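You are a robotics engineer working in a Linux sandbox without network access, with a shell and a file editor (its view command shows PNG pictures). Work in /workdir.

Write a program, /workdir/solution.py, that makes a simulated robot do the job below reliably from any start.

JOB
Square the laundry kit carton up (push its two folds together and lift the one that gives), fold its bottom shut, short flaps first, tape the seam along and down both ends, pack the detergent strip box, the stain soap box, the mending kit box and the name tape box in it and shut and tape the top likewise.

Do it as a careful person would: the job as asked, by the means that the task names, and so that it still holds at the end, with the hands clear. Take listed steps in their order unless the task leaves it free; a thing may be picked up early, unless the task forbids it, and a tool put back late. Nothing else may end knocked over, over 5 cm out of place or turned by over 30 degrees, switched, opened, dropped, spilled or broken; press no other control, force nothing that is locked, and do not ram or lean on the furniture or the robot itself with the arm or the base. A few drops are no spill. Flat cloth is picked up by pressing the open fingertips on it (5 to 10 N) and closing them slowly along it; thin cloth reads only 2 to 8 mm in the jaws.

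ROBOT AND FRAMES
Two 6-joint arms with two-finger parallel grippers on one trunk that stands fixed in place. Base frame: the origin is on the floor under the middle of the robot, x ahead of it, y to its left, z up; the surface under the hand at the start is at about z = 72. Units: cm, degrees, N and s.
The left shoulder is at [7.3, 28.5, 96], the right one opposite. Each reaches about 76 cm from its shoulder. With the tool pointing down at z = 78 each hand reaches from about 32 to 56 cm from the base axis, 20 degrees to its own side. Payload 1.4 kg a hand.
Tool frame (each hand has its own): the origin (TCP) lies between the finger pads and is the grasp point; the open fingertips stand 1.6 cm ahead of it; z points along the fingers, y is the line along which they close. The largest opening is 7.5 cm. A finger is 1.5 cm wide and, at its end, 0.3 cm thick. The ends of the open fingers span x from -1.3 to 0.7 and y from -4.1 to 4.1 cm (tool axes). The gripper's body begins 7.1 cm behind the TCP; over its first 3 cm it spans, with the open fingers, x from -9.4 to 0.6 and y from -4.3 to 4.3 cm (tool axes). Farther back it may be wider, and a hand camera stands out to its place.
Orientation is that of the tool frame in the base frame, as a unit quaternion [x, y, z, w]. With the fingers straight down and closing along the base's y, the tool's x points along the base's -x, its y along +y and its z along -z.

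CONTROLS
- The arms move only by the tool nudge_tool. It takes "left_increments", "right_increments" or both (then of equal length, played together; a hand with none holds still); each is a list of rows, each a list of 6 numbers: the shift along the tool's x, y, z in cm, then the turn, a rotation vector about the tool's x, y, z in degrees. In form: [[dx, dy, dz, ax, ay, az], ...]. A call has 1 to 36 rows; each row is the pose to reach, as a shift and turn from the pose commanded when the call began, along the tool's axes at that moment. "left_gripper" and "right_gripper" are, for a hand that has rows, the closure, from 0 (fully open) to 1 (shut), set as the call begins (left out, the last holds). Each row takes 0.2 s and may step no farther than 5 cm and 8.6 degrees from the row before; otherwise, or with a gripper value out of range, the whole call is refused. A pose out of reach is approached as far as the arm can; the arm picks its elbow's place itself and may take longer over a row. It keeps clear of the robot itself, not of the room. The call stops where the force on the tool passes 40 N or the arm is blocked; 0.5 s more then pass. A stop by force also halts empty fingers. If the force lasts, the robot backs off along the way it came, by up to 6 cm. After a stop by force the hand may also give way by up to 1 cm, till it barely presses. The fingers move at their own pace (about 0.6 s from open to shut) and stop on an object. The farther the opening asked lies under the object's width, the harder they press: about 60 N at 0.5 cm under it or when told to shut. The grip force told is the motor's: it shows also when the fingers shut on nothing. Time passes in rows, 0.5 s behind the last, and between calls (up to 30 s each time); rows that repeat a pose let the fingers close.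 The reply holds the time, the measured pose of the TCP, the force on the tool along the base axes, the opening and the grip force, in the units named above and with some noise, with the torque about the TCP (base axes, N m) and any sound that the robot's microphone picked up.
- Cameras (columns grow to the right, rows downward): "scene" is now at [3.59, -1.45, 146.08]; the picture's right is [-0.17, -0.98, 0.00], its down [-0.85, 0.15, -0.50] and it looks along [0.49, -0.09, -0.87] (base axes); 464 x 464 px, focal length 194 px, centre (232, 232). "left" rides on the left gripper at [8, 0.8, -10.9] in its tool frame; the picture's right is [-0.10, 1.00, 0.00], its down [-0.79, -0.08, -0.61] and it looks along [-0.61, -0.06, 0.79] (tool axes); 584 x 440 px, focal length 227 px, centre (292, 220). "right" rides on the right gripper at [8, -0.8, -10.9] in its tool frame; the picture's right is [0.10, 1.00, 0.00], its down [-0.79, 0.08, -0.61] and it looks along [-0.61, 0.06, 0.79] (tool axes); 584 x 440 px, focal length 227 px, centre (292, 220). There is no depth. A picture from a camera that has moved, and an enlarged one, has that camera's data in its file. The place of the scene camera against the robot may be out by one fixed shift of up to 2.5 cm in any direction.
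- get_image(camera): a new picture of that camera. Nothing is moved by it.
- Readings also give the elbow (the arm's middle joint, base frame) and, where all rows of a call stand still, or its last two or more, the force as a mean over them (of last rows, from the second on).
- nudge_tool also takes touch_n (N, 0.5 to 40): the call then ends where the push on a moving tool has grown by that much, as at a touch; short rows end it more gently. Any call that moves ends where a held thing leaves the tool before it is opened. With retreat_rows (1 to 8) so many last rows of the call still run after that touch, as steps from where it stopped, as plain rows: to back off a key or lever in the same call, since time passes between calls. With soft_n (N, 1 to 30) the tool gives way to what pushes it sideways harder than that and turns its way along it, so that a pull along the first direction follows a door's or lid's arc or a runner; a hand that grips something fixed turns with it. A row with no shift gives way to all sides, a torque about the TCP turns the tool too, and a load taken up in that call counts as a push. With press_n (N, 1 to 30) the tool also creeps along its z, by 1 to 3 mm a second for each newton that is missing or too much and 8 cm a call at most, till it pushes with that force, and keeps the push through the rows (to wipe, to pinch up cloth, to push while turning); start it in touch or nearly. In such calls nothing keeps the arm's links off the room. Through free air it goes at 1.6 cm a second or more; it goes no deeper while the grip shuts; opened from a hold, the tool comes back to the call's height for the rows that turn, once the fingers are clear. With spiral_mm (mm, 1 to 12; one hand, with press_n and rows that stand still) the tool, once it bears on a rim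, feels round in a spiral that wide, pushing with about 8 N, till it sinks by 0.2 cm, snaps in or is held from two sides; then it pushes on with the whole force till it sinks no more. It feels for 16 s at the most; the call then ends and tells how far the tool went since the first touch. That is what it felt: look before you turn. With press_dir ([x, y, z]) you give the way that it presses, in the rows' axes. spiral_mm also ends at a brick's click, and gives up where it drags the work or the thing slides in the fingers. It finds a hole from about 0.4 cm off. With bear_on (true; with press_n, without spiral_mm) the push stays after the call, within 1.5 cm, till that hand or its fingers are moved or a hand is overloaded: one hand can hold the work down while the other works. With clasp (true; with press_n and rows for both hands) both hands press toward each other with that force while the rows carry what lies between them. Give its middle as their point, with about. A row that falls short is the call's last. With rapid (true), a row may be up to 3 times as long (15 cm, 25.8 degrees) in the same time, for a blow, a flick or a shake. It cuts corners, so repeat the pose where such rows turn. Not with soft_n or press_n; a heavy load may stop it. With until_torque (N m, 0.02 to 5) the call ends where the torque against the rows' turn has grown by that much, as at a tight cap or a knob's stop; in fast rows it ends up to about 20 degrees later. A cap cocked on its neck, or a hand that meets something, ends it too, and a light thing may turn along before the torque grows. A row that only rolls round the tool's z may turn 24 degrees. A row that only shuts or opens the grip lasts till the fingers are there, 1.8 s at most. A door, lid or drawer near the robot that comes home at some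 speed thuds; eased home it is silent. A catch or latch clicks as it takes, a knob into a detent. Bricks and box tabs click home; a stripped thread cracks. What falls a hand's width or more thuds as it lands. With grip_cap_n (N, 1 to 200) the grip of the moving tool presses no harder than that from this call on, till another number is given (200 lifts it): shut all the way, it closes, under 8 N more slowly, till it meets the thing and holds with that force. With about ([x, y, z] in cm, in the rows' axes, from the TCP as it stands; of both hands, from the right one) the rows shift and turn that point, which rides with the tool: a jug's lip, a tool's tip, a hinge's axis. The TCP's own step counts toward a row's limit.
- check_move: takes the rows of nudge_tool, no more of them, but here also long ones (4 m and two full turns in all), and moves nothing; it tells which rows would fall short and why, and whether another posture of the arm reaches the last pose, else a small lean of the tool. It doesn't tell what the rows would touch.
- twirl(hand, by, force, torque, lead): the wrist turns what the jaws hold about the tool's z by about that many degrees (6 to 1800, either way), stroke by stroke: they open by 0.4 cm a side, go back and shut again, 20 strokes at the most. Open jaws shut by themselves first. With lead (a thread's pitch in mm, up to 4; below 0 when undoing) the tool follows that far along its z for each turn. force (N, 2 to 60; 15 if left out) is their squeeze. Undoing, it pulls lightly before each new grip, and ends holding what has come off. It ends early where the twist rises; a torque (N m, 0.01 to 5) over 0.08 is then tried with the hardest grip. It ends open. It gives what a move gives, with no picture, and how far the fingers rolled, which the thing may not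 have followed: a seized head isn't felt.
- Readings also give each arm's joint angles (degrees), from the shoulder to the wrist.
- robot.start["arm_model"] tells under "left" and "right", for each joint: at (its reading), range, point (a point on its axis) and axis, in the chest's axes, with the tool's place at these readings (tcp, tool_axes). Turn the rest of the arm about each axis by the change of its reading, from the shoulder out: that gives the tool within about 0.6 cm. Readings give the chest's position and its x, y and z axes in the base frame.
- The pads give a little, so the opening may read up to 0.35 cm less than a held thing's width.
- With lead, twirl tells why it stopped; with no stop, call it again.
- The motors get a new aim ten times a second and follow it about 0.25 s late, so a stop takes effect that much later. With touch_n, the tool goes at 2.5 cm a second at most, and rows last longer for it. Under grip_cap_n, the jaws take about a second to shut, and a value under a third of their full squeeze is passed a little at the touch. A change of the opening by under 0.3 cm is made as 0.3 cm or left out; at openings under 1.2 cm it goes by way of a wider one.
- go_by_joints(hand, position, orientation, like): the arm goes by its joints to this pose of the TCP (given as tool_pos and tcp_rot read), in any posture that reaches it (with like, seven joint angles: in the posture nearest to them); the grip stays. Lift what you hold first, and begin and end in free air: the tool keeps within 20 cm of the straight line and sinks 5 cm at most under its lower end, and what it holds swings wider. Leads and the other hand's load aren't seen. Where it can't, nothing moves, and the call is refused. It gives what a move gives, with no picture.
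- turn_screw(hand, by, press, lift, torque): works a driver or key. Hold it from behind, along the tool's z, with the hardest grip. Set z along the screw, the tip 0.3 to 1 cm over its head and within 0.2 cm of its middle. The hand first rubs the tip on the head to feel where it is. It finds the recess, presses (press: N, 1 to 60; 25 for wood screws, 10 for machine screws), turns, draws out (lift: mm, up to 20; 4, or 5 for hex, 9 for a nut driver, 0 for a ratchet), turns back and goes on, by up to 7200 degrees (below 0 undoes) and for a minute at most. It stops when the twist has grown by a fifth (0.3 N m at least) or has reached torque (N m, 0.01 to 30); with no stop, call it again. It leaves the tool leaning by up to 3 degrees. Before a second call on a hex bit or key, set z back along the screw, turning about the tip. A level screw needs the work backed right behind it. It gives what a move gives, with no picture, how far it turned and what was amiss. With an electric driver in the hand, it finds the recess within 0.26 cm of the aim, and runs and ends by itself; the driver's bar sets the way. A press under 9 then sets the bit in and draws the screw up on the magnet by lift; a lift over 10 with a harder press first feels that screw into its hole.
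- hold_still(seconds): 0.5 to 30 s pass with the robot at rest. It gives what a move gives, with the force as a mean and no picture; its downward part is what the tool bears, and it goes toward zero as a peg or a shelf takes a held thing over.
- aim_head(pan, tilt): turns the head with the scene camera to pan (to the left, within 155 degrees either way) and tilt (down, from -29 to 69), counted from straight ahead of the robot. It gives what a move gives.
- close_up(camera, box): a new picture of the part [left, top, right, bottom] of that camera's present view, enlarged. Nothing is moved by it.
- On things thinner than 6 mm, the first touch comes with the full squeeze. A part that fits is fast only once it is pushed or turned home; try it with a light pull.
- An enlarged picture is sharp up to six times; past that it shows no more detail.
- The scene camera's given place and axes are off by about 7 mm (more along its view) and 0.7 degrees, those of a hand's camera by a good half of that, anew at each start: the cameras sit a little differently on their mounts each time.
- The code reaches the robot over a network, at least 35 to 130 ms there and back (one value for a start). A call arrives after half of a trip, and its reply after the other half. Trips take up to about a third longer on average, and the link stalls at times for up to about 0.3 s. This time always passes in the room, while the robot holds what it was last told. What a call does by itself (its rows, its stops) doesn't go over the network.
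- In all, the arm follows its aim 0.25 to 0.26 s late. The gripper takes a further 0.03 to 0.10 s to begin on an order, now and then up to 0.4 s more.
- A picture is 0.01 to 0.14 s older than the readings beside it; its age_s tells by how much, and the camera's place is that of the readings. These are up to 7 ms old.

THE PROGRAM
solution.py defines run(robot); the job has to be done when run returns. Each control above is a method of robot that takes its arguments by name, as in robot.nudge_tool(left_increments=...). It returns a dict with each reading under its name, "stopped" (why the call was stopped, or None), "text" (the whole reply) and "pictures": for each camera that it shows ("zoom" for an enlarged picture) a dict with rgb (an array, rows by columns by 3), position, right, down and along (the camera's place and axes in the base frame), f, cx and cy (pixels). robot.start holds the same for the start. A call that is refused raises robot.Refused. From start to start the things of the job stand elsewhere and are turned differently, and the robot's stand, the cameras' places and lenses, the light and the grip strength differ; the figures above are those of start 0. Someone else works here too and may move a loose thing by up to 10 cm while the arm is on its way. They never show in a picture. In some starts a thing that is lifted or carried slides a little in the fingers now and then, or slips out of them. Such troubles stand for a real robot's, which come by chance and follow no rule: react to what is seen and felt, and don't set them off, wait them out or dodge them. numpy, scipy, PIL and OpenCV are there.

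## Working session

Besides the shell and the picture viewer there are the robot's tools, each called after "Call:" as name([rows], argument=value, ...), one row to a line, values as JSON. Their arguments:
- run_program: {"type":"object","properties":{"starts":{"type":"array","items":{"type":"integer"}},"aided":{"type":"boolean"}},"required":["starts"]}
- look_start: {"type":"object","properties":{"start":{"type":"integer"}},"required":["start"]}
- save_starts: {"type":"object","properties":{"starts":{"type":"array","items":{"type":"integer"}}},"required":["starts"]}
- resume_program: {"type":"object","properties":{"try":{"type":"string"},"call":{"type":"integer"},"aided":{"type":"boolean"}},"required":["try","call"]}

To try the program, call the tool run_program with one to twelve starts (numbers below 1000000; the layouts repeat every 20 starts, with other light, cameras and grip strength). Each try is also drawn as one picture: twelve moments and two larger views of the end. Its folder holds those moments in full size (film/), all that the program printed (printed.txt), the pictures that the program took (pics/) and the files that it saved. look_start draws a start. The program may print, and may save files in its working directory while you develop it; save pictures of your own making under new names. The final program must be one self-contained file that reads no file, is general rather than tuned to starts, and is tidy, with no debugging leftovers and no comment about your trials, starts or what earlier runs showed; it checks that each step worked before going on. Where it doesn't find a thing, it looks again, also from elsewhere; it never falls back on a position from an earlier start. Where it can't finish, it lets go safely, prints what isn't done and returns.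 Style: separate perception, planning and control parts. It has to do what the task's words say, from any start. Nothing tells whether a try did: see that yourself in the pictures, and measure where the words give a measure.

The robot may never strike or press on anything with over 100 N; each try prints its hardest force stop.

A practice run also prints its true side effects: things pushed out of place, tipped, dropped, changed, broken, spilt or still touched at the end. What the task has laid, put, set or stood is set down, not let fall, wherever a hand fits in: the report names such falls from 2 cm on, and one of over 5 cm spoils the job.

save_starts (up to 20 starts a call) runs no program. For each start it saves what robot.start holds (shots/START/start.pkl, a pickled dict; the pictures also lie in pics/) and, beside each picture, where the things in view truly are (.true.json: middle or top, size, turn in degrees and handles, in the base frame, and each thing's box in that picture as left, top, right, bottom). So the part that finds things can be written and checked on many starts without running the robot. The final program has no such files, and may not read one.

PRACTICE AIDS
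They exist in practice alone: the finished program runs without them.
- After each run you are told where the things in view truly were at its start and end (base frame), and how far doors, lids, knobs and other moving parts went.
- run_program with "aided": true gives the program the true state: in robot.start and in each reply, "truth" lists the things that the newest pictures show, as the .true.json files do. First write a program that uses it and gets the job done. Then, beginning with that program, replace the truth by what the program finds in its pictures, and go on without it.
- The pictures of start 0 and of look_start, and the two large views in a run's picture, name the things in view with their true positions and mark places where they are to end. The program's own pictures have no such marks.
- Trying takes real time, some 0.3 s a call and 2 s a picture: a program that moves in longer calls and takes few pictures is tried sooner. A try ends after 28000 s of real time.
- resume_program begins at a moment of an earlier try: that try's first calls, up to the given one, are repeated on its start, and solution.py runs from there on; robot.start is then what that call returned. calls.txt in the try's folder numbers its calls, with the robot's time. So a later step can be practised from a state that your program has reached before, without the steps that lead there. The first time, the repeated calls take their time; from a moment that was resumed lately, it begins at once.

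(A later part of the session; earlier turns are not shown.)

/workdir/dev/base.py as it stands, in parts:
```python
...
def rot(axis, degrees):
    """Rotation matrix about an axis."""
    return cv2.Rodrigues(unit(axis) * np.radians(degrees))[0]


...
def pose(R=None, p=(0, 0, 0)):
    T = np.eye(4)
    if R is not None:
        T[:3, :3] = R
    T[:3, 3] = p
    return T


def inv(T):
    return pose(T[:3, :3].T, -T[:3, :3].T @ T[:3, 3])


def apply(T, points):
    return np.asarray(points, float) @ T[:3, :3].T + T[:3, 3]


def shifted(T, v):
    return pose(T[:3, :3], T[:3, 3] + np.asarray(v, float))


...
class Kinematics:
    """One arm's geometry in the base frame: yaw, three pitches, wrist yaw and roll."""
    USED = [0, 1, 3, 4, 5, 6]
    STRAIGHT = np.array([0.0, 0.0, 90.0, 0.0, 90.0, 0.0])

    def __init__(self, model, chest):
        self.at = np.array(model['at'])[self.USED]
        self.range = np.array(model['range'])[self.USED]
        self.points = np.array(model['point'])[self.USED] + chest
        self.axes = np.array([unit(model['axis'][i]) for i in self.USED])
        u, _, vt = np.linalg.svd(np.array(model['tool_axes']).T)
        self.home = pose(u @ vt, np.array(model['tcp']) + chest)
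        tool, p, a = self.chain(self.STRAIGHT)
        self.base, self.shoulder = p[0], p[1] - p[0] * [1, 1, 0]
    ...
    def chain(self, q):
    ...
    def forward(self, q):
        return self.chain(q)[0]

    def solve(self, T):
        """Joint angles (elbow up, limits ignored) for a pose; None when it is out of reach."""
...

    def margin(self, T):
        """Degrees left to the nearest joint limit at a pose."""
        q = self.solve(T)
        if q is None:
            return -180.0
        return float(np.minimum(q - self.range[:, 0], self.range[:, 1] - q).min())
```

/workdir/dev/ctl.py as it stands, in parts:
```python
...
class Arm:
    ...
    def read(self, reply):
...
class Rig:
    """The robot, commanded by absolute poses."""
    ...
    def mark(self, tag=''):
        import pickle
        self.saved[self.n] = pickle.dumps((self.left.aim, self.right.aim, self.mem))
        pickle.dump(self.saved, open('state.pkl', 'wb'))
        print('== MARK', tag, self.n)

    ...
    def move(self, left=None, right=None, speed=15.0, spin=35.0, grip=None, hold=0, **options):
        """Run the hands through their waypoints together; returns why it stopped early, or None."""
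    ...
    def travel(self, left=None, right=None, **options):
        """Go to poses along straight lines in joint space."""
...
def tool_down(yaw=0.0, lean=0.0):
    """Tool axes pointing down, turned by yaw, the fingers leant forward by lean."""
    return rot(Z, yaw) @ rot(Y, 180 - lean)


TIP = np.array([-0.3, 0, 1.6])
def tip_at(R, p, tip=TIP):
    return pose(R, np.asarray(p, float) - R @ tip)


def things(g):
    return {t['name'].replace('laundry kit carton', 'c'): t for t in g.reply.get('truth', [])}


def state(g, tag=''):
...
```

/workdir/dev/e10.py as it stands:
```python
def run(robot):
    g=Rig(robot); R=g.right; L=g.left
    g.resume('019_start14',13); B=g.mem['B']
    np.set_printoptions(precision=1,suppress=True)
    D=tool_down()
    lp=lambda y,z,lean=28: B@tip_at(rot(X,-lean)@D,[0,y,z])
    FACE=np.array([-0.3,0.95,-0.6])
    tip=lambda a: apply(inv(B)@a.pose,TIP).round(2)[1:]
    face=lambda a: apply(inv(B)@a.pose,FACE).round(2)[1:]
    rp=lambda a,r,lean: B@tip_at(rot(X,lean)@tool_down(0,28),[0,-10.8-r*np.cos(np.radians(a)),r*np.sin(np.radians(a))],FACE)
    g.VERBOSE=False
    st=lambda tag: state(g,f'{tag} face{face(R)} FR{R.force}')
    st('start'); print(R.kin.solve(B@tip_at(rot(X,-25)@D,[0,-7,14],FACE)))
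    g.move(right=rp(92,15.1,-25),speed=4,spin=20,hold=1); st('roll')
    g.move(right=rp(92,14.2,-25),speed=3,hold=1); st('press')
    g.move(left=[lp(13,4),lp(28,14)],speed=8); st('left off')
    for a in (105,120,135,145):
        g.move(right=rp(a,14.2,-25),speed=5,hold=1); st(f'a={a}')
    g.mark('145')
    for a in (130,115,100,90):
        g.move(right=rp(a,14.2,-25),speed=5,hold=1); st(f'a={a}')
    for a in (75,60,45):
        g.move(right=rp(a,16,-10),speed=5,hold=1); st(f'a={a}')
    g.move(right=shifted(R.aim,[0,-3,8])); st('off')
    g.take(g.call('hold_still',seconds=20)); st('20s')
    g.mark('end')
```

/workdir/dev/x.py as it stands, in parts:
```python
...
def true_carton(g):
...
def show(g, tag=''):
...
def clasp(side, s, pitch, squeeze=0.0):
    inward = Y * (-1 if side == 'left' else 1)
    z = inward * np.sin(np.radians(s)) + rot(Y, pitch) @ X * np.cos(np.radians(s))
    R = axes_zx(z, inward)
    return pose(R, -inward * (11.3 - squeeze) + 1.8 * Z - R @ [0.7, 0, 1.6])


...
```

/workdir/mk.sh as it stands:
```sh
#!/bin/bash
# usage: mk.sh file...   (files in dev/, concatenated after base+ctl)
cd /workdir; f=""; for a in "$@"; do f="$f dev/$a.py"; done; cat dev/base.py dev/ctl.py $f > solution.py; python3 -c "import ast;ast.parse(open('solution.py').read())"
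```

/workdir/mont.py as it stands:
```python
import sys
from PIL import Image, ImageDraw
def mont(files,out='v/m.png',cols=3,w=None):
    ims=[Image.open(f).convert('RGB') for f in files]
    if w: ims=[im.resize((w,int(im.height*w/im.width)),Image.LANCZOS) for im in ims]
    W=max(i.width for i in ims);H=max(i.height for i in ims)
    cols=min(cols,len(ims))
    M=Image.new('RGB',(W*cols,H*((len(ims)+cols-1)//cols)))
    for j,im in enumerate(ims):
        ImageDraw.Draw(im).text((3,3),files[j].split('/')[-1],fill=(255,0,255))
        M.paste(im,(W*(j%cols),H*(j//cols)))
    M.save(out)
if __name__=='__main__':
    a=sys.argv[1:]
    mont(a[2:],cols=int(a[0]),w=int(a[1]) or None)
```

View /workdir/start0/pics/000_scene.png

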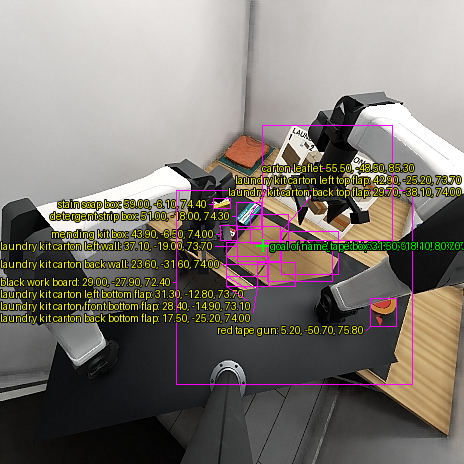

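```bash
cd /workdir; ls runs/025_start14/film runs/024_start14 runs/023_start14; cat runs/025_start14/printed.txt | cut -c1-260 | tail -30; cat dev/e12.py
```

```text
runs/023_start14:
calls.txt
film
film.png
pics
printed.txt
s1.pkl
s1.png
solution.py
state.pkl

runs/024_start14:
calls.txt
film
film.png
pics
printed.txt
s1.pkl
s1.png
solution.py
state.pkl

runs/025_start14/film:
00_55s.png
01_55s.png
02_75s.png
03_75s.png
04_81s.png
05_81s.png
06_86s.png
07_86s.png
08_90s.png
09_90s.png
10_90s.png
11_90s.png
#32 t=84.8 L p=[40.2, 15.8, 82.5] e=[0.57, -1.92, -0.29] r=[0.5, 0.9, 2.2] F=[-1.2, 7.9, 0.3] w=7.49 R p=[40.9, -9.4, 82.2] e=[0.85, 1.83, -0.52] r=[-1.6, 1.1, -3.4] F=[0.6, -8.0, 0.3] w=7.49
>> squeeze C[41.   2.9 81. ] ex[ 1.    0.09 -0.  ] ey[-0.09  1.   -0.  ] Lw=87 Rw=87 FL [-1.2  7.9  0.3] FR [ 0.6 -8.   0.3]
== MARK sq 32
#33 t=86.2 L p=[40.3, 15.8, 83.4] e=[0.64, -1.96, -0.4] r=[0.6, 0.5, 2.5] F=[-1.2, 8.8, 0.1] w=7.49 R p=[41.0, -9.3, 83.3] e=[0.96, 1.88, -0.47] r=[-1.5, 0.2, -3.8] F=[0.8, -8.2, -1.1] w=7.49
>> lift C[41.   2.9 81.2] ex[1.   0.08 0.  ] ey[-0.08  1.   -0.02] Lw=86 Rw=86 FL [-1.2  8.8  0.1] FR [ 0.8 -8.2 -1.1]
#34 t=87.6 L p=[39.8, 14.7, 84.6] e=[0.16, -3.05, -0.2] r=[-0.0, 0.7, 0.5] F=[0.7, 1.9, -0.1] w=7.49 R p=[40.3, -8.1, 84.5] e=[0.29, 3.1, -0.28] r=[-0.9, 0.0, -1.4] F=[-0.3, -1.8, -0.9] w=7.49
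>> lift C[42.1  3.1 85.2] ex[0.98 0.19 0.  ] ey[-0.18  0.94 -0.29] Lw=59 Rw=59 FL [ 0.7  1.9 -0.1] FR [-0.3 -1.8 -0.9]
#35 t=89.0 L p=[39.7, 13.9, 85.8] e=[0.05, -3.88, -0.13] r=[-0.4, 0.7, -0.0] F=[-0.1, 1.5, 0.3] w=7.49 R p=[40.2, -7.3, 85.7] e=[0.15, 3.95, -0.22] r=[-0.7, 0.1, -0.9] F=[0.6, -1.1, -0.5] w=7.49
>> lift C[42.1  3.  86.1] ex[0.98 0.19 0.  ] ey[-0.18  0.92 -0.35] Lw=49 Rw=49 FL [-0.1  1.5  0.3] FR [ 0.6 -1.1 -0.5]

def run(robot):
    g=Rig(robot); R=g.right; L=g.left
    g.resume('021_start14',29); g.VERBOSE=False
    C=true_carton(g); yaw=math.degrees(math.atan2(-C[0,1],C[1,1]))
    c=C[:2,3]
    at=lambda a,z: pose(rot(Z,yaw)@rot(Y,a),[*c,72.9+z])
    def hands(Cs,sq,s=53,p0=30): return {side:[C@clasp(side,s,p0,sq) for C in Cs] for side in ('left','right')}
    h=hands([at(0,12)],-4); g.travel(left=h['left'][0],right=h['right'][0],grip={'left':0,'right':0})
    g.move(**hands([at(0,7.85)],-1.5),speed=8); g.VERBOSE=True
    o=dict(clasp=True,press_n=8)
    g.move(**hands([at(0,7.85)],-1.5),hold=14,**o); show(g,'squeeze')
    g.mark('sq')
    for z in (8.85,9.85,11):
        g.move(**hands([at(0,z)],-1.5),speed=3,hold=2,**o); show(g,'lift')
    g.shot('l','left'); g.shot('r','right'); g.shot('s',at=[40,3,80],size=55)
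```

View /workdir/runs/021_start14/film.png

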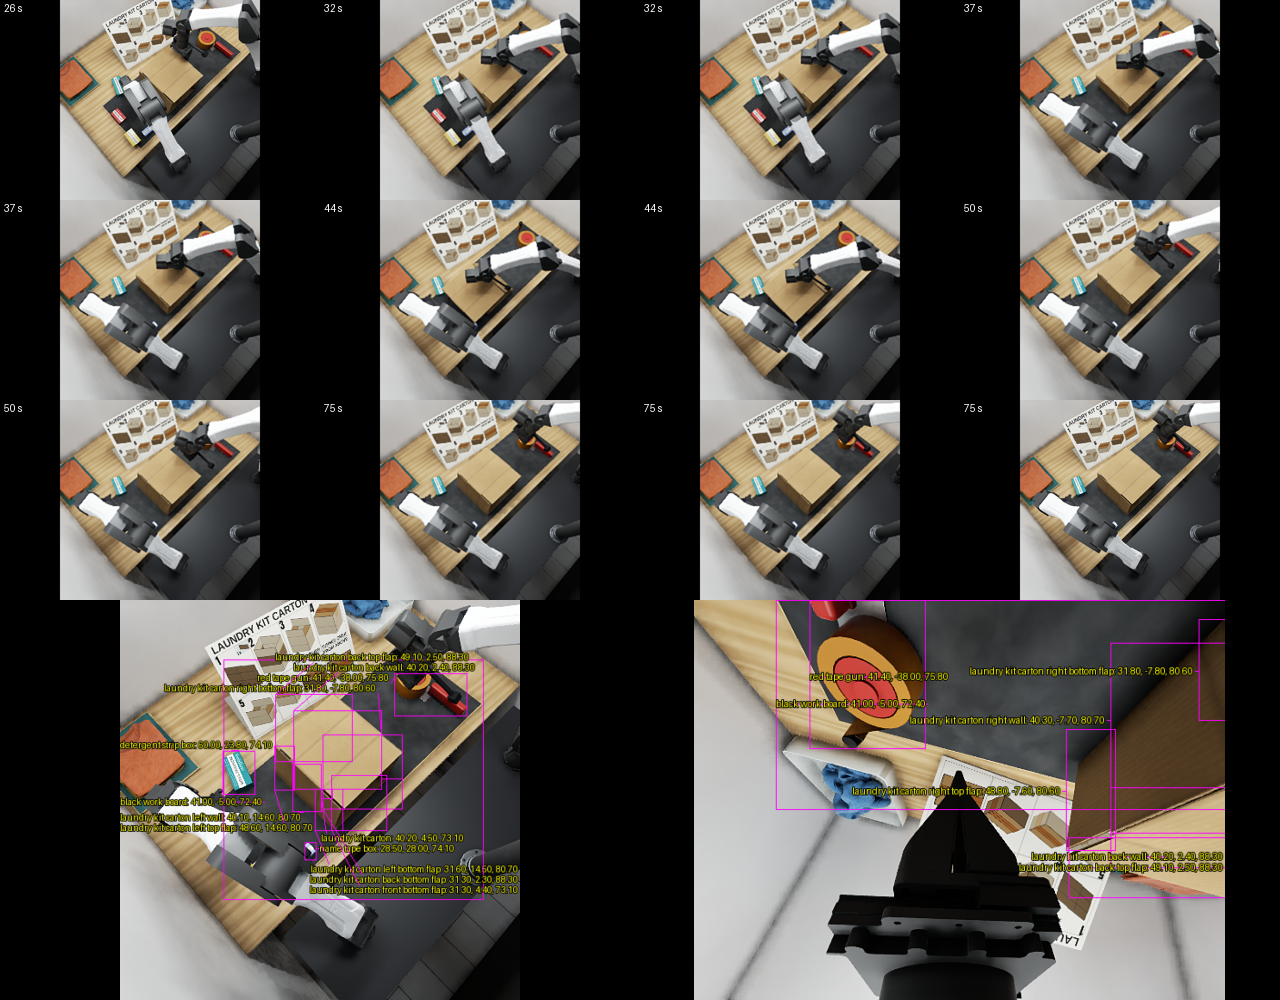

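```bash
cd /workdir; python3 - <<'E'
s=open('dev/base.py').read()
s=s.replace('''    def margin(self, T):''','''    def straining(self, T, force, point):
        """The pose to command so that the soft arm stands at T and pushes with a force at a point of the tool."""
        q = self.solve(T)
        if q is None:
            return T
        tool, points, axes = self.chain(q)
        torques = np.cross(axes, apply(T, point) - points) @ np.asarray(force, float) / 100
        return self.forward(q + torques / self.STIFFNESS) @ inv(tool) @ T

    def margin(self, T):''')
s=s.replace('''    STRAIGHT = np.array([0.0, 0.0, 90.0, 0.0, 90.0, 0.0])
''','''    STRAIGHT = np.array([0.0, 0.0, 90.0, 0.0, 90.0, 0.0])
    STIFFNESS = np.array([3.5, 4.5, 4.5, 0.28, 0.27, 0.13])  # N m per degree
''')
open('dev/base.py','w').write(s)
E
cat > dev/sq.py <<'E'

def square(g):
    R=g.right; L=g.left
    c=things(g)['c']; B=pose(rot(Z,c['yaw']+90),[*c['centre'][:2],72.9])   # front wall centre
    D=tool_down(); ey=B[:3,1]
    FACE=np.array([-0.3,0.95,-0.6])
    lp=lambda y,z,f=0,dn=0,lean=22: L.kin.straining(B@tip_at(rot(X,-lean)@tool_down(0,10),[0,y,z]),-f*ey-dn*Z,TIP)
    rp=lambda y,z,f=0,lean=-8,fw=10: R.kin.straining(B@tip_at(rot(X,lean)@tool_down(0,fw),[0,y,z]),f*ey,TIP)
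    fp=lambda a,r,lean=-25: B@tip_at(rot(X,lean)@tool_down(0,28),[0,-10.8-r*np.cos(np.radians(a)),r*np.sin(np.radians(a))],FACE)
    tip=lambda a: apply(inv(B)@a.pose,TIP).round(2)
    def st(t): state(g,t); print('     L',tip(L),L.force,'R',tip(R),R.force)
    g.travel(left=lp(12,4),right=rp(-27.5,4),grip={'left':1,'right':1})
    g.move(left=lp(12,-2),speed=2,touch_n=8); zl=tip(L)[2]
    g.move(right=rp(-27.5,-2),speed=2,touch_n=8); zr=tip(R)[2]
    g.move(left=lp(12,zl,0,2),right=rp(-27.5,zr+.2),speed=3,hold=1); st('down')
    g.move(left=lp(11.3,zl,3,3),right=rp(-26.3,zr+.2,3),speed=3,hold=1); st('touch')
    g.move(left=lp(11.3,zl,23,4),right=rp(-26.3,zr+.2,23),speed=4,hold=1); st('press')
    g.move(right=rp(-26.3,zr+2.7,23),speed=2,hold=1); st('lift')
    way=((18,11,14.8),(28,9,14.6),(40,6,14.4),(55,3,14.2),(70,1,14),(85,0,13.5),(97,0,13.2))
    g.move(left=[lp(11.3,zl,max(f,2),3) for a,f,_ in way],right=[rp(-11-r*np.cos(np.radians(a)),zr+.2+r*np.sin(np.radians(a)),f,-8+a*.1,10+a*.15) for a,f,r in way],speed=5); st('90')
    g.move(right=fp(102,14.6),speed=4,spin=20); state(g,'roll')
    g.move(left=[lp(13,4),lp(28,14)],speed=8); state(g,'left off')
    g.move(right=[fp(a,14.3) for a in (112,125,141)],speed=5,hold=5); state(g,'over')
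    g.move(right=[fp(a,14.5) for a in (125,110,95,85)]+[fp(70,17,-10)],speed=6); state(g,'back')
    g.move(right=shifted(R.aim,[0,-6,5]))
    g.mark('square')
E
./mk.sh plan x sq e13
```

```text
(no output)
```

Call:
run_program(starts=[18], aided=true)

```text
start 18: the program ran to its end; ended at 55 s after 20 calls; force stops 0; side effects: none; picture: runs/028_start18/film.png
truly, at the start (base frame, cm): laundry kit carton middle [39.0, 2.3, 73.1], turned -91.0 degrees; detergent strip box middle [47.8, 25.2, 74.3], turned 122.0 degrees; laundry kit carton inside top [34.5, 2.4, 80.7], turned -91.0 degrees; stain soap box middle [35.4, 24.9, 74.4], turned 117.0 degrees; mending kit box middle [35.3, 35.8, 74.0], turned 173.0 degrees; name tape box middle [27.8, 27.0, 74.1], turned -94.0 degrees; laundry kit carton left bottom flap middle [30.5, 5.9, 73.7], turned to 0.0 degrees (shut 90.0, open 0.0); laundry kit carton front bottom flap middle [30.1, 2.4, 73.1], turned to 0.0 degrees (shut 90.0, open 0.0); laundry kit carton left wall middle [39.0, 5.8, 73.7], turned to 2.0 degrees (shut 90.0, open 0.0); laundry kit carton back bottom flap middle [29.9, -12.6, 74.0], turned to 0.0 degrees (shut 90.0, open 0.0); black work board middle [39.8, -6.2, 72.4], turned -91.0 degrees; laundry kit carton back wall middle [38.7, -12.7, 74.0], turned to 178.0 degrees (shut 90.0, open 0.0); laundry kit carton left top flap middle [47.5, 5.7, 73.7], turned to 0.0 degrees (shut 90.0, open 0.0); laundry kit carton front top flap middle [47.8, 2.2, 73.1], turned to 0.0 degrees (shut 90.0, open 0.0); laundry kit carton back top flap middle [47.6, -12.8, 74.0], turned to 0.0 degrees (shut 90.0, open 0.0)
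truly, at the end (base frame, cm): laundry kit carton middle [38.7, 2.9, 73.1], turned -93.0 degrees; detergent strip box middle [47.8, 25.2, 74.3], turned 122.0 degrees; laundry kit carton inside top [34.2, 3.2, 80.7], turned -93.0 degrees; stain soap box middle [35.4, 24.9, 74.4], turned 117.0 degrees; mending kit box middle [35.3, 35.8, 74.0], turned 173.0 degrees; name tape box middle [27.8, 26.9, 74.1], turned -94.0 degrees; laundry kit carton left wall middle [38.9, 6.4, 73.7], turned to 2.0 degrees (shut 90.0, open 0.0); laundry kit carton back wall middle [37.9, -12.1, 74.0], turned to 178.0 degrees (shut 90.0, open 0.0); laundry kit carton left bottom flap middle [30.4, 6.9, 73.7], turned to 0.2 degrees (shut 90.0, open 0.0); black work board middle [39.8, -6.2, 72.4], turned -91.0 degrees; laundry kit carton back bottom flap middle [29.0, -11.6, 74.0], turned to 0.4 degrees (shut 90.0, open 0.0); laundry kit carton left top flap middle [47.3, 6.0, 73.7], turned to 0.2 degrees (shut 90.0, open 0.0); laundry kit carton front bottom flap middle [29.8, 3.4, 73.1], turned to 0.1 degrees (shut 90.0, open 0.0); laundry kit carton back top flap middle [46.7, -12.5, 74.0], turned to 0.4 degrees (shut 90.0, open 0.0); laundry kit carton front top flap middle [47.5, 2.4, 73.1], turned to 0.0 degrees (shut 90.0, open 0.0); red tape gun middle [39.7, -39.2, 75.8], turned -1.0 degrees
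truly, parts that move: laundry kit carton left bottom flap turns from 90 (shut) to 0 (open) degrees: 0 at the start, 0 to 0.2 on the way, 0.2 at the end; laundry kit carton front bottom flap turns from 90 (shut) to 0 (open) degrees: 0 at the start, 0 to 0.3 on the way, 0.1 at the end; laundry kit carton left wall turns from 90 (shut) to 0 (open) degrees: 2 at the start, 2 to 2.1 on the way, 2 at the end; laundry kit carton back bottom flap turns from 90 (shut) to 0 (open) degrees: 0 at the start, 0 to 0.4 on the way, 0.4 at the end; laundry kit carton back wall turns from 90 (shut) to 0 (open) degrees: 178 at the start, 177.9 to 178 on the way, 178 at the end; laundry kit carton left top flap turns from 90 (shut) to 0 (open) degrees: 0 at the start, 0 to 0.2 on the way, 0.2 at the end; laundry kit carton front top flap turns from 90 (shut) to 0 (open) degrees: 0 at the start, 0 to 0.1 on the way, 0 at the end; laundry kit carton back top flap turns from 90 (shut) to 0 (open) degrees: 0 at the start, 0 to 0.4 on the way, 0.4 at the end
0.6 11.7] R [ -2.82 -21.46  14.86] [ -2.7 -32.3  12.2]
#9 t=24.4 R p=[37.0, -17.2, 94.4] e=[0.0, 0.0, 0.0] r=[0.0, 0.0, 0.0] F=[-0.9, -2.0, 0.8] w=0.0 | stops so far: 1 | STOP stopped in row 7 (right hand): the arm was blocked (hand on something outside); the commanded pose is now the measured one
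>> roll C[38.7, 2.9, 73.1] yaw-93.0 tilt0 Lw=2
>> left off C[38.7, 2.9, 73.1] yaw-93.0 tilt0 Lw=2
>> over C[38.7, 2.9, 73.1] yaw-93.0 tilt0 Lw=2
>> back C[38.7, 2.9, 73.1] yaw-93.0 tilt0 Lw=2
== MARK square 13
#15 t=46.0 L p=[38.9, 12.0, 82.7] e=[0.12, 0.69, -0.03] r=[2.3, -0.2, -0.0] F=[-0.1, 0.5, 0.3] w=7.51 R p=[37.4, -16.6, 82.2] e=[0.0, 0.0, 0.0] r=[0.0, 0.0, 0.0] F=[0.7, -0.5, 1.2] w=7.51 | right hand out of reach, approached as far as the arm can: row 4 (row 4: joint 4 at its end (1 is at the shoulder); short by 1.4 cm and 1.0 degrees) | stops so far: 1
#16 t=49.6 L p=[38.7, 8.2, 82.7] e=[-0.12, -3.17, -0.02] r=[2.3, -0.2, 0.0] F=[-0.6, 1.2, -0.6] w=7.51 R p=[37.6, -13.8, 83.1] e=[0.37, 3.84, 0.36] r=[-0.2, -2.6, 0.3] F=[-0.5, -0.3, 0.5] w=7.51 | stops so far: 1
>> squeeze C[38.3 -3.2 70.6] ex[ 1.   -0.05 -0.  ] ey[0.03 0.61 0.79] Lw=2 FL [-0.6  1.2 -0.6] FR [-0.5 -0.3  0.5]
== MARK sq 16
#17 t=51.0 L p=[38.6, 7.1, 83.8] e=[-0.15, -4.21, -0.0] r=[2.2, -0.4, 0.2] F=[-0.5, 0.1, -1.2] w=7.51 R p=[37.6, -12.8, 84.1] e=[0.36, 4.86, 0.34] r=[-0.2, -2.8, 0.2] F=[-0.3, -0.2, 0.0] w=7.51 | stops so far: 1
>> lift C[38.3 -3.2 70.6] ex[ 1.   -0.05 -0.  ] ey[0.03 0.61 0.79] Lw=2 FL [-0.5  0.1 -1.2] FR [-0.3 -0.2  0. ]
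#18 t=52.5 L p=[38.6, 6.1, 84.8] e=[-0.19, -5.26, 0.04] r=[2.3, -0.6, 0.0] F=[0.3, 0.2, -0.6] w=7.51 R p=[37.6, -11.7, 85.2] e=[0.43, 5.89, 0.4] r=[-0.2, -3.0, 0.2] F=[-0.7, -0.5, -0.2] w=7.51 | stops so far: 1
>> lift C[38.3 -3.2 70.6] ex[ 1.   -0.05 -0.  ] ey[0.03 0.61 0.79] Lw=2 FL [ 0.3  0.2 -0.6] FR [-0.7 -0.5 -0.2]
#19 t=53.9 L p=[38.5, 5.0, 86.0] e=[-0.26, -6.29, 0.11] r=[2.2, -0.7, 0.1] F=[-0.1, 0.8, -1.0] w=7.51 R p=[37.6, -10.7, 86.3] e=[0.43, 6.91, 0.41] r=[-0.1, -3.2, 0.2] F=[0.1, -0.5, -0.2] w=7.51 | stops so far: 1
>> lift C[38.3 -3.2 70.6] ex[ 1.   -0.05 -0.  ] ey[0.03 0.61 0.79] Lw=2 FL [-0.1  0.8 -1. ] FR [ 0.1 -0.5 -0.2]
#20 t=55.2 L p=[38.5, 4.2, 86.0] e=[-0.26, -7.12, 0.11] r=[2.2, -0.6, 0.1] F=[-0.1, 0.3, 1.1] w=7.51 R p=[37.6, -9.9, 86.3] e=[0.44, 7.72, 0.38] r=[-0.2, -2.8, 0.2] F=[0.3, -0.3, 0.3] w=7.51 | stops so far: 1
>> lift C[38.3 -3.2 70.6] ex[ 1.   -0.05 -0.  ] ey[0.03 0.61 0.79] Lw=2 FL [-0.1  0.3  1.1] FR [ 0.3 -0.3  0.3]
```

```bash
cd /workdir; head -20 runs/028_start18/printed.txt | cut -c1-250; python3 mont.py 4 400 runs/028_start18/film/0[1-4]*
```

```text
>> down C[39.0, 2.3, 73.1] yaw-91.0 tilt0 Lw=2
     L [ 0.06 12.14 -0.08] [0.  1.  3.9] R [ -0.01 -27.45  -0.03] [ 0.5  0.2 -0.6]
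>> touch C[39.0, 2.7, 73.1] yaw-91.0 tilt0 Lw=2
     L [-0.08 11.46 -0.06] [-1.1  3.3  4.1] R [  0.06 -26.02   0.08] [-1.3 -3.4  0.5]
>> press C[38.9, 2.7, 73.1] yaw-92.0 tilt0 Lw=2
     L [-0.14 10.96  0.06] [ 0.9 23.2  7.2] R [ -0.36 -25.44   0.1 ] [  0.7 -20.8  -0.2]
>> lift C[38.9, 2.8, 73.8] yaw-91.0 tilt4 Lw=2
     L [-0.15 10.99  0.04] [ 2.  22.4  7.2] R [ -0.14 -25.3    2.56] [ -1.2 -20.1   0.5]
>> 90 C[38.2, 4.2, 77.5] yaw-96.0 tilt24 Lw=2
     L [-0.04 12.07 -0.13] [-0.3 10.6 11.7] R [ -2.82 -21.46  14.86] [ -2.7 -32.3  12.2]
#9 t=24.4 R p=[37.0, -17.2, 94.4] e=[0.0, 0.0, 0.0] r=[0.0, 0.0, 0.0] F=[-0.9, -2.0, 0.8] w=0.0 | stops so far: 1 | STOP stopped in row 7 (right hand): the arm was blocked (hand on something outside); the commanded pose is now the measured one
>> roll C[38.7, 2.9, 73.1] yaw-93.0 tilt0 Lw=2
>> left off C[38.7, 2.9, 73.1] yaw-93.0 tilt0 Lw=2
>> over C[38.7, 2.9, 73.1] yaw-93.0 tilt0 Lw=2
>> back C[38.7, 2.9, 73.1] yaw-93.0 tilt0 Lw=2
== MARK square 13
#15 t=46.0 L p=[38.9, 12.0, 82.7] e=[0.12, 0.69, -0.03] r=[2.3, -0.2, -0.0] F=[-0.1, 0.5, 0.3] w=7.51 R p=[37.4, -16.6, 82.2] e=[0.0, 0.0, 0.0] r=[0.0, 0.0, 0.0] F=[0.7, -0.5, 1.2] w=7.51 | right hand out of reach, approached as far as the arm can: r
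#16 t=49.6 L p=[38.7, 8.2, 82.7] e=[-0.12, -3.17, -0.02] r=[2.3, -0.2, 0.0] F=[-0.6, 1.2, -0.6] w=7.51 R p=[37.6, -13.8, 83.1] e=[0.37, 3.84, 0.36] r=[-0.2, -2.6, 0.3] F=[-0.5, -0.3, 0.5] w=7.51 | stops so far: 1
>> squeeze C[38.3 -3.2 70.6] ex[ 1.   -0.05 -0.  ] ey[0.03 0.61 0.79] Lw=2 FL [-0.6  1.2 -0.6] FR [-0.5 -0.3  0.5]
== MARK sq 16
```

View /workdir/v/m.png

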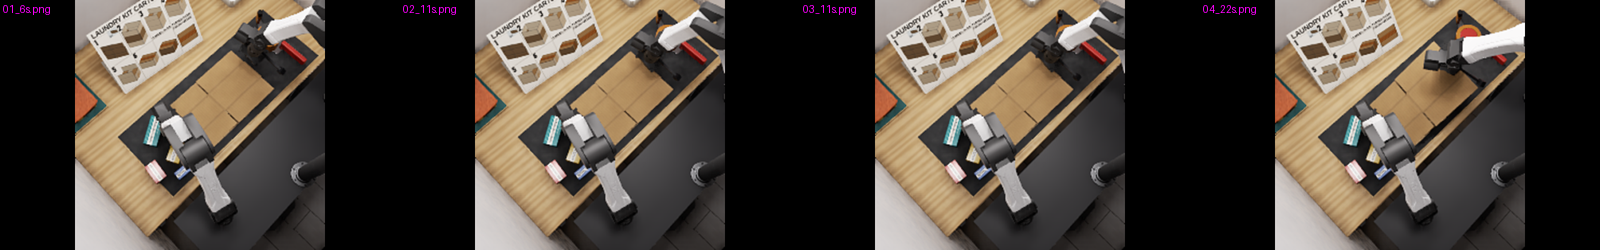

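```bash
cd /workdir; cat > dev/e15.py <<'E'

def run(robot):
    g=Rig(robot); R=g.right; L=g.left; g.VERBOSE=False
    zl=None
    for ll,rl,dz in ((16,16,0),(28,4,0),(8,8,0),(28,24,0),(8,24,0),(16,16,.4)):
        c=things(g)['c']; B=pose(rot(Z,c['yaw']+90),[*c['centre'][:2],72.9]); ey=B[:3,1]
        lp=lambda y,z,f=0,dn=0: L.kin.straining(B@tip_at(rot(X,-ll)@tool_down(0,15),[0,y,z]),-f*ey-dn*Z,TIP)
        rp=lambda y,z,f=0: R.kin.straining(B@tip_at(rot(X,rl)@tool_down(0,22),[0,y,z]),f*ey,TIP)
        tip=lambda a: apply(inv(B)@a.pose,TIP).round(2)
        def st():
            T=things(g); return f" [{-R.force[1]:.0f}N z{tip(R)[2]:.1f} {T['c left wall']['now']:.1f} t{T['c']['tilt']}]"
        g.travel(left=lp(12,3),right=rp(-27.5,3),grip={'left':1,'right':1})
        g.move(left=lp(12,-2),speed=2,touch_n=8); zl=tip(L)[2]
        g.move(right=rp(-27.5,-2),speed=2,touch_n=8); zr=tip(R)[2]+dz
        g.move(left=lp(12,zl,0,2),right=rp(-27.5,zr+.15),speed=3,hold=1)
        g.move(left=lp(11.3,zl,3,2),right=rp(-26.3,zr+.15,3),speed=3,hold=1)
        s=f'{ll} {rl} {dz}:'
        for f,z in ((12,0),(18,0),(24,0),(30,0),(30,1),(30,2)):
            g.move(left=lp(11.3,zl,f,1),right=rp(-26.3,zr+.15+z,f),speed=4,hold=1); s+=st()
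            if things(g)['c left wall']['now']>8: break
        print(s)
        g.move(left=lp(11.3,zl,1,1),right=rp(-26.5,zr+.5,0),speed=4,hold=1)
        g.move(left=lp(12,3),right=rp(-28,3))
E
./mk.sh plan x e15
```

```text
(no output)
```

Call:
run_program(starts=[18], aided=true)

```text
start 18: the program ran to its end; ended at 134 s after 78 calls; force stops 0; side effects: none; picture: runs/029_start18/film.png
truly, at the start (base frame, cm): laundry kit carton middle [39.0, 2.3, 73.1], turned -91.0 degrees; detergent strip box middle [47.8, 25.2, 74.3], turned 122.0 degrees; laundry kit carton inside top [34.5, 2.4, 80.7], turned -91.0 degrees; stain soap box middle [35.4, 24.9, 74.4], turned 117.0 degrees; mending kit box middle [35.3, 35.8, 74.0], turned 173.0 degrees; name tape box middle [27.8, 27.0, 74.1], turned -94.0 degrees; laundry kit carton left bottom flap middle [30.5, 5.9, 73.7], turned to 0.0 degrees (shut 90.0, open 0.0); laundry kit carton front bottom flap middle [30.1, 2.4, 73.1], turned to 0.0 degrees (shut 90.0, open 0.0); laundry kit carton left wall middle [39.0, 5.8, 73.7], turned to 2.0 degrees (shut 90.0, open 0.0); laundry kit carton back bottom flap middle [29.9, -12.6, 74.0], turned to 0.0 degrees (shut 90.0, open 0.0); black work board middle [39.8, -6.2, 72.4], turned -91.0 degrees; laundry kit carton back wall middle [38.7, -12.7, 74.0], turned to 178.0 degrees (shut 90.0, open 0.0); laundry kit carton left top flap middle [47.5, 5.7, 73.7], turned to 0.0 degrees (shut 90.0, open 0.0); laundry kit carton front top flap middle [47.8, 2.2, 73.1], turned to 0.0 degrees (shut 90.0, open 0.0); laundry kit carton back top flap middle [47.6, -12.8, 74.0], turned to 0.0 degrees (shut 90.0, open 0.0)
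truly, at the end (base frame, cm): laundry kit carton middle [36.4, -0.7, 73.1], turned -99.0 degrees; detergent strip box middle [47.8, 25.2, 74.3], turned 122.0 degrees; laundry kit carton inside top [32.0, 0.0, 80.7], turned -99.0 degrees; stain soap box middle [35.4, 24.9, 74.4], turned 117.0 degrees; mending kit box middle [35.3, 35.8, 74.0], turned 173.0 degrees; name tape box middle [27.8, 26.9, 74.1], turned -94.0 degrees; laundry kit carton left wall middle [37.0, 2.7, 73.7], turned to 2.0 degrees (shut 90.0, open 0.0); laundry kit carton right wall middle [33.5, -19.0, 73.3], turned to 2.0 degrees (shut 90.0, open 0.0); laundry kit carton left bottom flap middle [28.6, 4.1, 73.7], turned to 0.1 degrees (shut 90.0, open 0.0); laundry kit carton right bottom flap middle [25.1, -17.7, 73.3], turned to -0.0 degrees (shut 90.0, open 0.0); laundry kit carton left top flap middle [45.4, 1.4, 73.7], turned to 0.1 degrees (shut 90.0, open 0.0); laundry kit carton back wall middle [34.0, -15.5, 74.0], turned to 178.0 degrees (shut 90.0, open 0.0); red tape gun middle [39.7, -39.2, 75.8], turned -1.0 degrees; laundry kit carton front bottom flap middle [27.6, 0.7, 73.1], turned to 0.0 degrees (shut 90.0, open 0.0); laundry kit carton back bottom flap middle [25.3, -14.1, 74.0], turned to 0.1 degrees (shut 90.0, open 0.0); laundry kit carton front top flap middle [45.2, -2.2, 73.1], turned to 0.2 degrees (shut 90.0, open 0.0)
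truly, parts that move: laundry kit carton left bottom flap turns from 90 (shut) to 0 (open) degrees: 0 at the start, 0 to 0.1 on the way, 0.1 at the end; laundry kit carton front bottom flap turns from 90 (shut) to 0 (open) degrees: 0 at the start, 0 to 0 on the way, 0 at the end; laundry kit carton left wall turns from 90 (shut) to 0 (open) degrees: 2 at the start, 2 to 10.2 on the way, 2 at the end; laundry kit carton back bottom flap turns from 90 (shut) to 0 (open) degrees: 0 at the start, 0 to 0.1 on the way, 0.1 at the end; laundry kit carton back wall turns from 90 (shut) to 0 (open) degrees: 178 at the start, 169.8 to 178 on the way, 178 at the end; laundry kit carton left top flap turns from 90 (shut) to 0 (open) degrees: 0 at the start, 0 to 0.1 on the way, 0.1 at the end; laundry kit carton front top flap turns from 90 (shut) to 0 (open) degrees: 0 at the start, 0 to 0.2 on the way, 0.2 at the end; laundry kit carton back top flap turns from 90 (shut) to 0 (open) degrees: 0 at the start, 0 to 0.1 on the way, 0.1 at the end
16 16 0: [11N z0.2 2.0 t0] [17N z0.2 2.0 t0] [22N z0.2 2.0 t0] [29N z0.2 2.0 t0] [26N z1.0 2.0 t1] [27N z2.1 2.0 t3]
28 4 0: [10N z0.0 2.0 t0] [16N z0.1 2.0 t0] [22N z0.1 2.1 t0] [28N z0.0 2.0 t0] [28N z0.9 5.1 t0] [25N z1.9 9.3 t0]
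8 8 0: [11N z0.2 2.0 t0] [16N z0.2 2.0 t0] [22N z0.3 2.0 t0] [27N z0.3 2.0 t0] [27N z1.1 5.1 t0] [26N z2.3 9.5 t0]
#42 t=75.0 R p=[30.7, -25.2, 74.9] e=[0.0, 0.0, 0.0] r=[0.0, 0.0, 0.0] F=[0.2, -1.2, 0.8] w=0.0 | right hand out of reach, approached as far as the arm can: row 7 (row 7: the arm would meet the robot's body; short by 0.5 cm and 0.0 degrees)
28 24 0: [0N z2.2 2.0 t2] [1N z2.9 2.0 t0] [1N z3.8 2.0 t0] [0N z4.6 2.0 t0] [-0N z5.7 2.0 t0] [0N z6.7 2.0 t0]
8 24 0: [11N z0.3 2.0 t0] [15N z0.3 2.0 t0] [22N z0.3 2.0 t0] [25N z0.3 2.0 t0] [26N z1.2 2.0 t1] [26N z2.3 2.0 t3]
16 16 0.4: [10N z0.6 2.0 t0] [14N z0.7 2.1 t0] [22N z0.7 2.1 t0] [27N z0.7 2.1 t0] [26N z1.8 5.9 t0] [24N z2.9 10.2 t0]
```

```bash
cd /workdir; python3 - <<'E'
s=open('dev/sq.py').read()
s=s.replace("lean=22:","lean=28:").replace("lean=-8,fw=10","lean=5,fw=15").replace("zl,23,4","zl,28,1").replace(",23)",",28)").replace("-8+a*.1,10+a*.15","5-a*.05,15+a*.1").replace("zr+.2,","zr+.3,")
s=s.replace("((18,11,14.8),(28,9,14.6),(40,6,14.4),(55,3,14.2),(70,1,14),(85,0,13.5),(97,0,13.2))","((18,14,15.2),(28,10,15),(40,7,14.6),(55,4,14.2),(70,2,14),(85,1,13.5),(97,1,13.2))")
open('dev/sq.py','w').write(s)
E
cat > dev/e13.py <<'E'

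def run(robot):
    g=Rig(robot); R=g.right; L=g.left; g.VERBOSE=False
    square(g)
    C=true_carton(g); yaw=math.degrees(math.atan2(-C[0,1],C[1,1]))
    c=C[:2,3]
    at=lambda a,z: pose(rot(Z,yaw)@rot(Y,a),[*c,72.9+z])
    def hands(Cs,sq,f=0,s=53,p0=30): return {side:[g.arms[side].kin.straining(C@clasp(side,s,p0,sq),C[:3,1]*f*(1 if side=='right' else -1),TIP) for C in Cs] for side in ('left','right')}
    h=hands([at(0,12)],-3); g.travel(left=h['left'][0],right=h['right'][0],grip={'left':0,'right':0})
    g.move(**hands([at(0,7.85)],-1.5),speed=8); show(g,'near')
    g.move(**hands([at(0,7.85)],0),speed=3)
    g.mark('near'); g.VERBOSE=True
    g.move(**hands([at(0,7.85)],0,6),hold=2,speed=3); show(g,'squeeze')
    for z in (8.85,9.85,11,11):
        g.move(**hands([at(0,z)],0,6),speed=3,hold=2); show(g,'lift')
E
./mk.sh plan x sq e13
```

```text
(no output)
```

Call:
run_program(starts=[18], aided=true)

```text
start 18: the program ran to its end; ended at 52 s after 21 calls; force stops 0; side effects: lk carton right is still touched; lk carton left is still touched; picture: runs/030_start18/film.png
truly, at the start (base frame, cm): laundry kit carton middle [39.0, 2.3, 73.1], turned -91.0 degrees; detergent strip box middle [47.8, 25.2, 74.3], turned 122.0 degrees; laundry kit carton inside top [34.5, 2.4, 80.7], turned -91.0 degrees; stain soap box middle [35.4, 24.9, 74.4], turned 117.0 degrees; mending kit box middle [35.3, 35.8, 74.0], turned 173.0 degrees; name tape box middle [27.8, 27.0, 74.1], turned -94.0 degrees; laundry kit carton left bottom flap middle [30.5, 5.9, 73.7], turned to 0.0 degrees (shut 90.0, open 0.0); laundry kit carton front bottom flap middle [30.1, 2.4, 73.1], turned to 0.0 degrees (shut 90.0, open 0.0); laundry kit carton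 left wall middle [39.0, 5.8, 73.7], turned to 2.0 degrees (shut 90.0, open 0.0); laundry kit carton back bottom flap middle [29.9, -12.6, 74.0], turned to 0.0 degrees (shut 90.0, open 0.0); black work board middle [39.8, -6.2, 72.4], turned -91.0 degrees; laundry kit carton back wall middle [38.7, -12.7, 74.0], turned to 178.0 degrees (shut 90.0, open 0.0); laundry kit carton left top flap middle [47.5, 5.7, 73.7], turned to 0.0 degrees (shut 90.0, open 0.0); laundry kit carton front top flap middle [47.8, 2.2, 73.1], turned to 0.0 degrees (shut 90.0, open 0.0); laundry kit carton back top flap middle [47.6, -12.8, 74.0], turned to 0.0 degrees (shut 90.0, open 0.0)
truly, at the end (base frame, cm): laundry kit carton middle [39.1, 2.3, 76.0], turned -90.0 degrees; detergent strip box middle [47.8, 25.2, 74.3], turned 122.0 degrees; laundry kit carton inside top [34.6, 2.3, 83.7], turned -90.0 degrees; stain soap box middle [35.4, 24.9, 74.4], turned 117.0 degrees; mending kit box middle [35.3, 35.8, 74.0], turned 173.0 degrees; name tape box middle [27.8, 27.0, 74.1], turned -94.0 degrees; laundry kit carton left wall middle [39.0, 13.5, 83.8], turned to 90.3 degrees (shut 90.0, open 0.0); laundry kit carton right wall middle [39.2, -8.9, 83.7], turned to 90.2 degrees (shut 90.0, open 0.0); laundry kit carton right bottom flap middle [30.7, -8.9, 83.6], turned to -0.0 degrees (shut 90.0, open 0.0); laundry kit carton left bottom flap middle [30.5, 13.5, 83.7], turned to 0.0 degrees (shut 90.0, open 0.0); laundry kit carton left top flap middle [47.5, 13.6, 83.8], turned to 0.0 degrees (shut 90.0, open 0.0); laundry kit carton right top flap middle [47.7, -8.8, 83.6], turned to -0.0 degrees (shut 90.0, open 0.0); laundry kit carton back wall middle [39.1, 2.3, 91.4], turned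 to 89.8 degrees (shut 90.0, open 0.0); black work board middle [39.8, -6.2, 72.4], turned -91.0 degrees; laundry kit carton back bottom flap middle [30.2, 2.3, 91.4], turned to 0.0 degrees (shut 90.0, open 0.0); laundry kit carton back top flap middle [48.0, 2.4, 91.4], turned to 0.0 degrees (shut 90.0, open 0.0)
truly, parts that move: laundry kit carton left bottom flap turns from 90 (shut) to 0 (open) degrees: 0 at the start, 0 to 0 on the way, 0 at the end; laundry kit carton front bottom flap turns from 90 (shut) to 0 (open) degrees: 0 at the start, 0 to 0 on the way, 0 at the end; laundry kit carton left wall turns from 90 (shut) to 0 (open) degrees: 2 at the start, 2 to 135 on the way, 90.3 at the end; laundry kit carton back bottom flap turns from 90 (shut) to 0 (open) degrees: 0 at the start, 0 to 0 on the way, 0 at the end; laundry kit carton back wall turns from 90 (shut) to 0 (open) degrees: 178 at the start, 45 to 178 on the way, 89.8 at the end; laundry kit carton left top flap turns from 90 (shut) to 0 (open) degrees: 0 at the start, 0 to 0 on the way, 0 at the end; laundry kit carton front top flap turns from 90 (shut) to 0 (open) degrees: 0 at the start, 0 to 0.1 on the way, 0.1 at the end; laundry kit carton back top flap turns from 90 (shut) to 0 (open) degrees: 0 at the start, 0 to 0 on the way, 0 at the end
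ilt0 Lw=2
     L [-0.05 12.11 -0.1 ] [1.2 0.8 2.5] R [ -0.05 -27.71  -0.02] [ 0.1 -0.7 -0.6]
>> touch C[39.0, 2.5, 73.1] yaw-91.0 tilt0 Lw=2
     L [-0.28 11.3  -0.03] [1.1 2.2 0.7] R [ -0.03 -25.89   0.18] [-0.7 -1.9 -0.8]
>> press C[38.8, 2.5, 73.1] yaw-91.0 tilt0 Lw=3
     L [-0.39 10.59  0.15] [ 1.  26.2  0.9] R [ -0.43 -25.31   0.42] [  0.7 -24.7   2.5]
>> lift C[38.8, 2.3, 73.1] yaw-91.0 tilt0 Lw=11
     L [-0.43 10.45  0.16] [ 0.7 24.4  0.7] R [ -0.33 -25.24   2.6 ] [ -1.7 -23.9   1.9]
>> 90 C[39.1, 2.4, 73.2] yaw-90.0 tilt1 Lw=96
     L [-0.33 11.44 -0.12] [0.1 4.3 2. ] R [  0.2  -10.78  13.35] [-0.3 -5.1  5.4]
>> roll C[39.1, 2.3, 73.2] yaw-90.0 tilt1 Lw=96
>> left off C[39.2, 2.6, 73.1] yaw-90.0 tilt0 Lw=100
>> over C[39.3, 3.1, 73.1] yaw-90.0 tilt0 Lw=135
>> back C[39.2, 3.1, 73.1] yaw-90.0 tilt0 Lw=82
== MARK square 13
>> near C[39.2  2.1 80.4] ex[1. 0. 0.] ey[-0.    1.    0.08] Lw=82 FL [-0.2  0.5  1.2] FR [-0.1 -1.4  0.7]
== MARK near 16
#17 t=45.9 L p=[38.6, 15.0, 82.8] e=[0.37, 0.45, -0.17] r=[0.4, -0.3, 1.2] F=[0.5, 3.9, 1.4] w=7.48 R p=[38.9, -10.8, 82.8] e=[0.54, -0.43, -0.24] r=[-0.8, 0.6, -1.8] F=[0.3, -2.7, -1.1] w=7.51
>> squeeze C[39.1  2.3 80.8] ex[1.   0.01 0.  ] ey[-0.01  1.    0.  ] Lw=90 FL [0.5 3.9 1.4] FR [ 0.3 -2.7 -1.1]
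#18 t=47.3 L p=[38.5, 15.0, 83.6] e=[0.27, 0.43, -0.36] r=[0.5, -0.3, 1.2] F=[-0.1, 5.1, -0.6] w=7.51 R p=[38.9, -10.8, 83.6] e=[0.52, -0.38, -0.37] r=[-0.8, 0.7, -1.8] F=[0.1, -4.4, -1.9] w=7.51
>> lift C[39.   2.4 81.6] ex[ 1.    0.01 -0.  ] ey[-0.01  1.   -0.  ] Lw=90 FL [-0.1  5.1 -0.6] FR [ 0.1 -4.4 -1.9]
#19 t=48.8 L p=[38.6, 15.0, 84.6] e=[0.32, 0.42, -0.4] r=[0.6, -0.4, 1.4] F=[0.1, 4.6, -2.6] w=7.51 R p=[38.9, -10.8, 84.6] e=[0.52, -0.39, -0.39] r=[-0.9, 0.7, -1.8] F=[1.0, -4.6, -2.3] w=7.51
>> lift C[39.   2.3 82.5] ex[ 1.  0. -0.] ey[-0.  1. -0.] Lw=90 FL [ 0.1  4.6 -2.6] FR [ 1.  -4.6 -2.3]
#20 t=50.2 L p=[38.7, 15.0, 85.9] e=[0.39, 0.45, -0.28] r=[0.7, -0.3, 1.4] F=[0.0, 4.0, -1.8] w=7.51 R p=[38.9, -10.7, 85.8] e=[0.56, -0.36, -0.42] r=[-1.0, 0.4, -1.7] F=[1.0, -4.8, -1.0] w=7.51
>> lift C[39.1  2.3 83.7] ex[1.   0.01 0.  ] ey[-0.01  1.   -0.  ] Lw=90 FL [ 0.   4.  -1.8] FR [ 1.  -4.8 -1. ]
#21 t=51.5 L p=[38.7, 15.0, 85.9] e=[0.39, 0.46, -0.28] r=[0.7, -0.3, 1.4] F=[-0.2, 3.7, -1.3] w=7.51 R p=[38.9, -10.7, 85.8] e=[0.55, -0.35, -0.42] r=[-1.0, 0.4, -1.7] F=[0.4, -4.1, -1.3] w=7.51
>> lift C[39.1  2.3 83.7] ex[1.   0.01 0.  ] ey[-0.01  1.    0.  ] Lw=90 FL [-0.2  3.7 -1.3] FR [ 0.4 -4.1 -1.3]
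```

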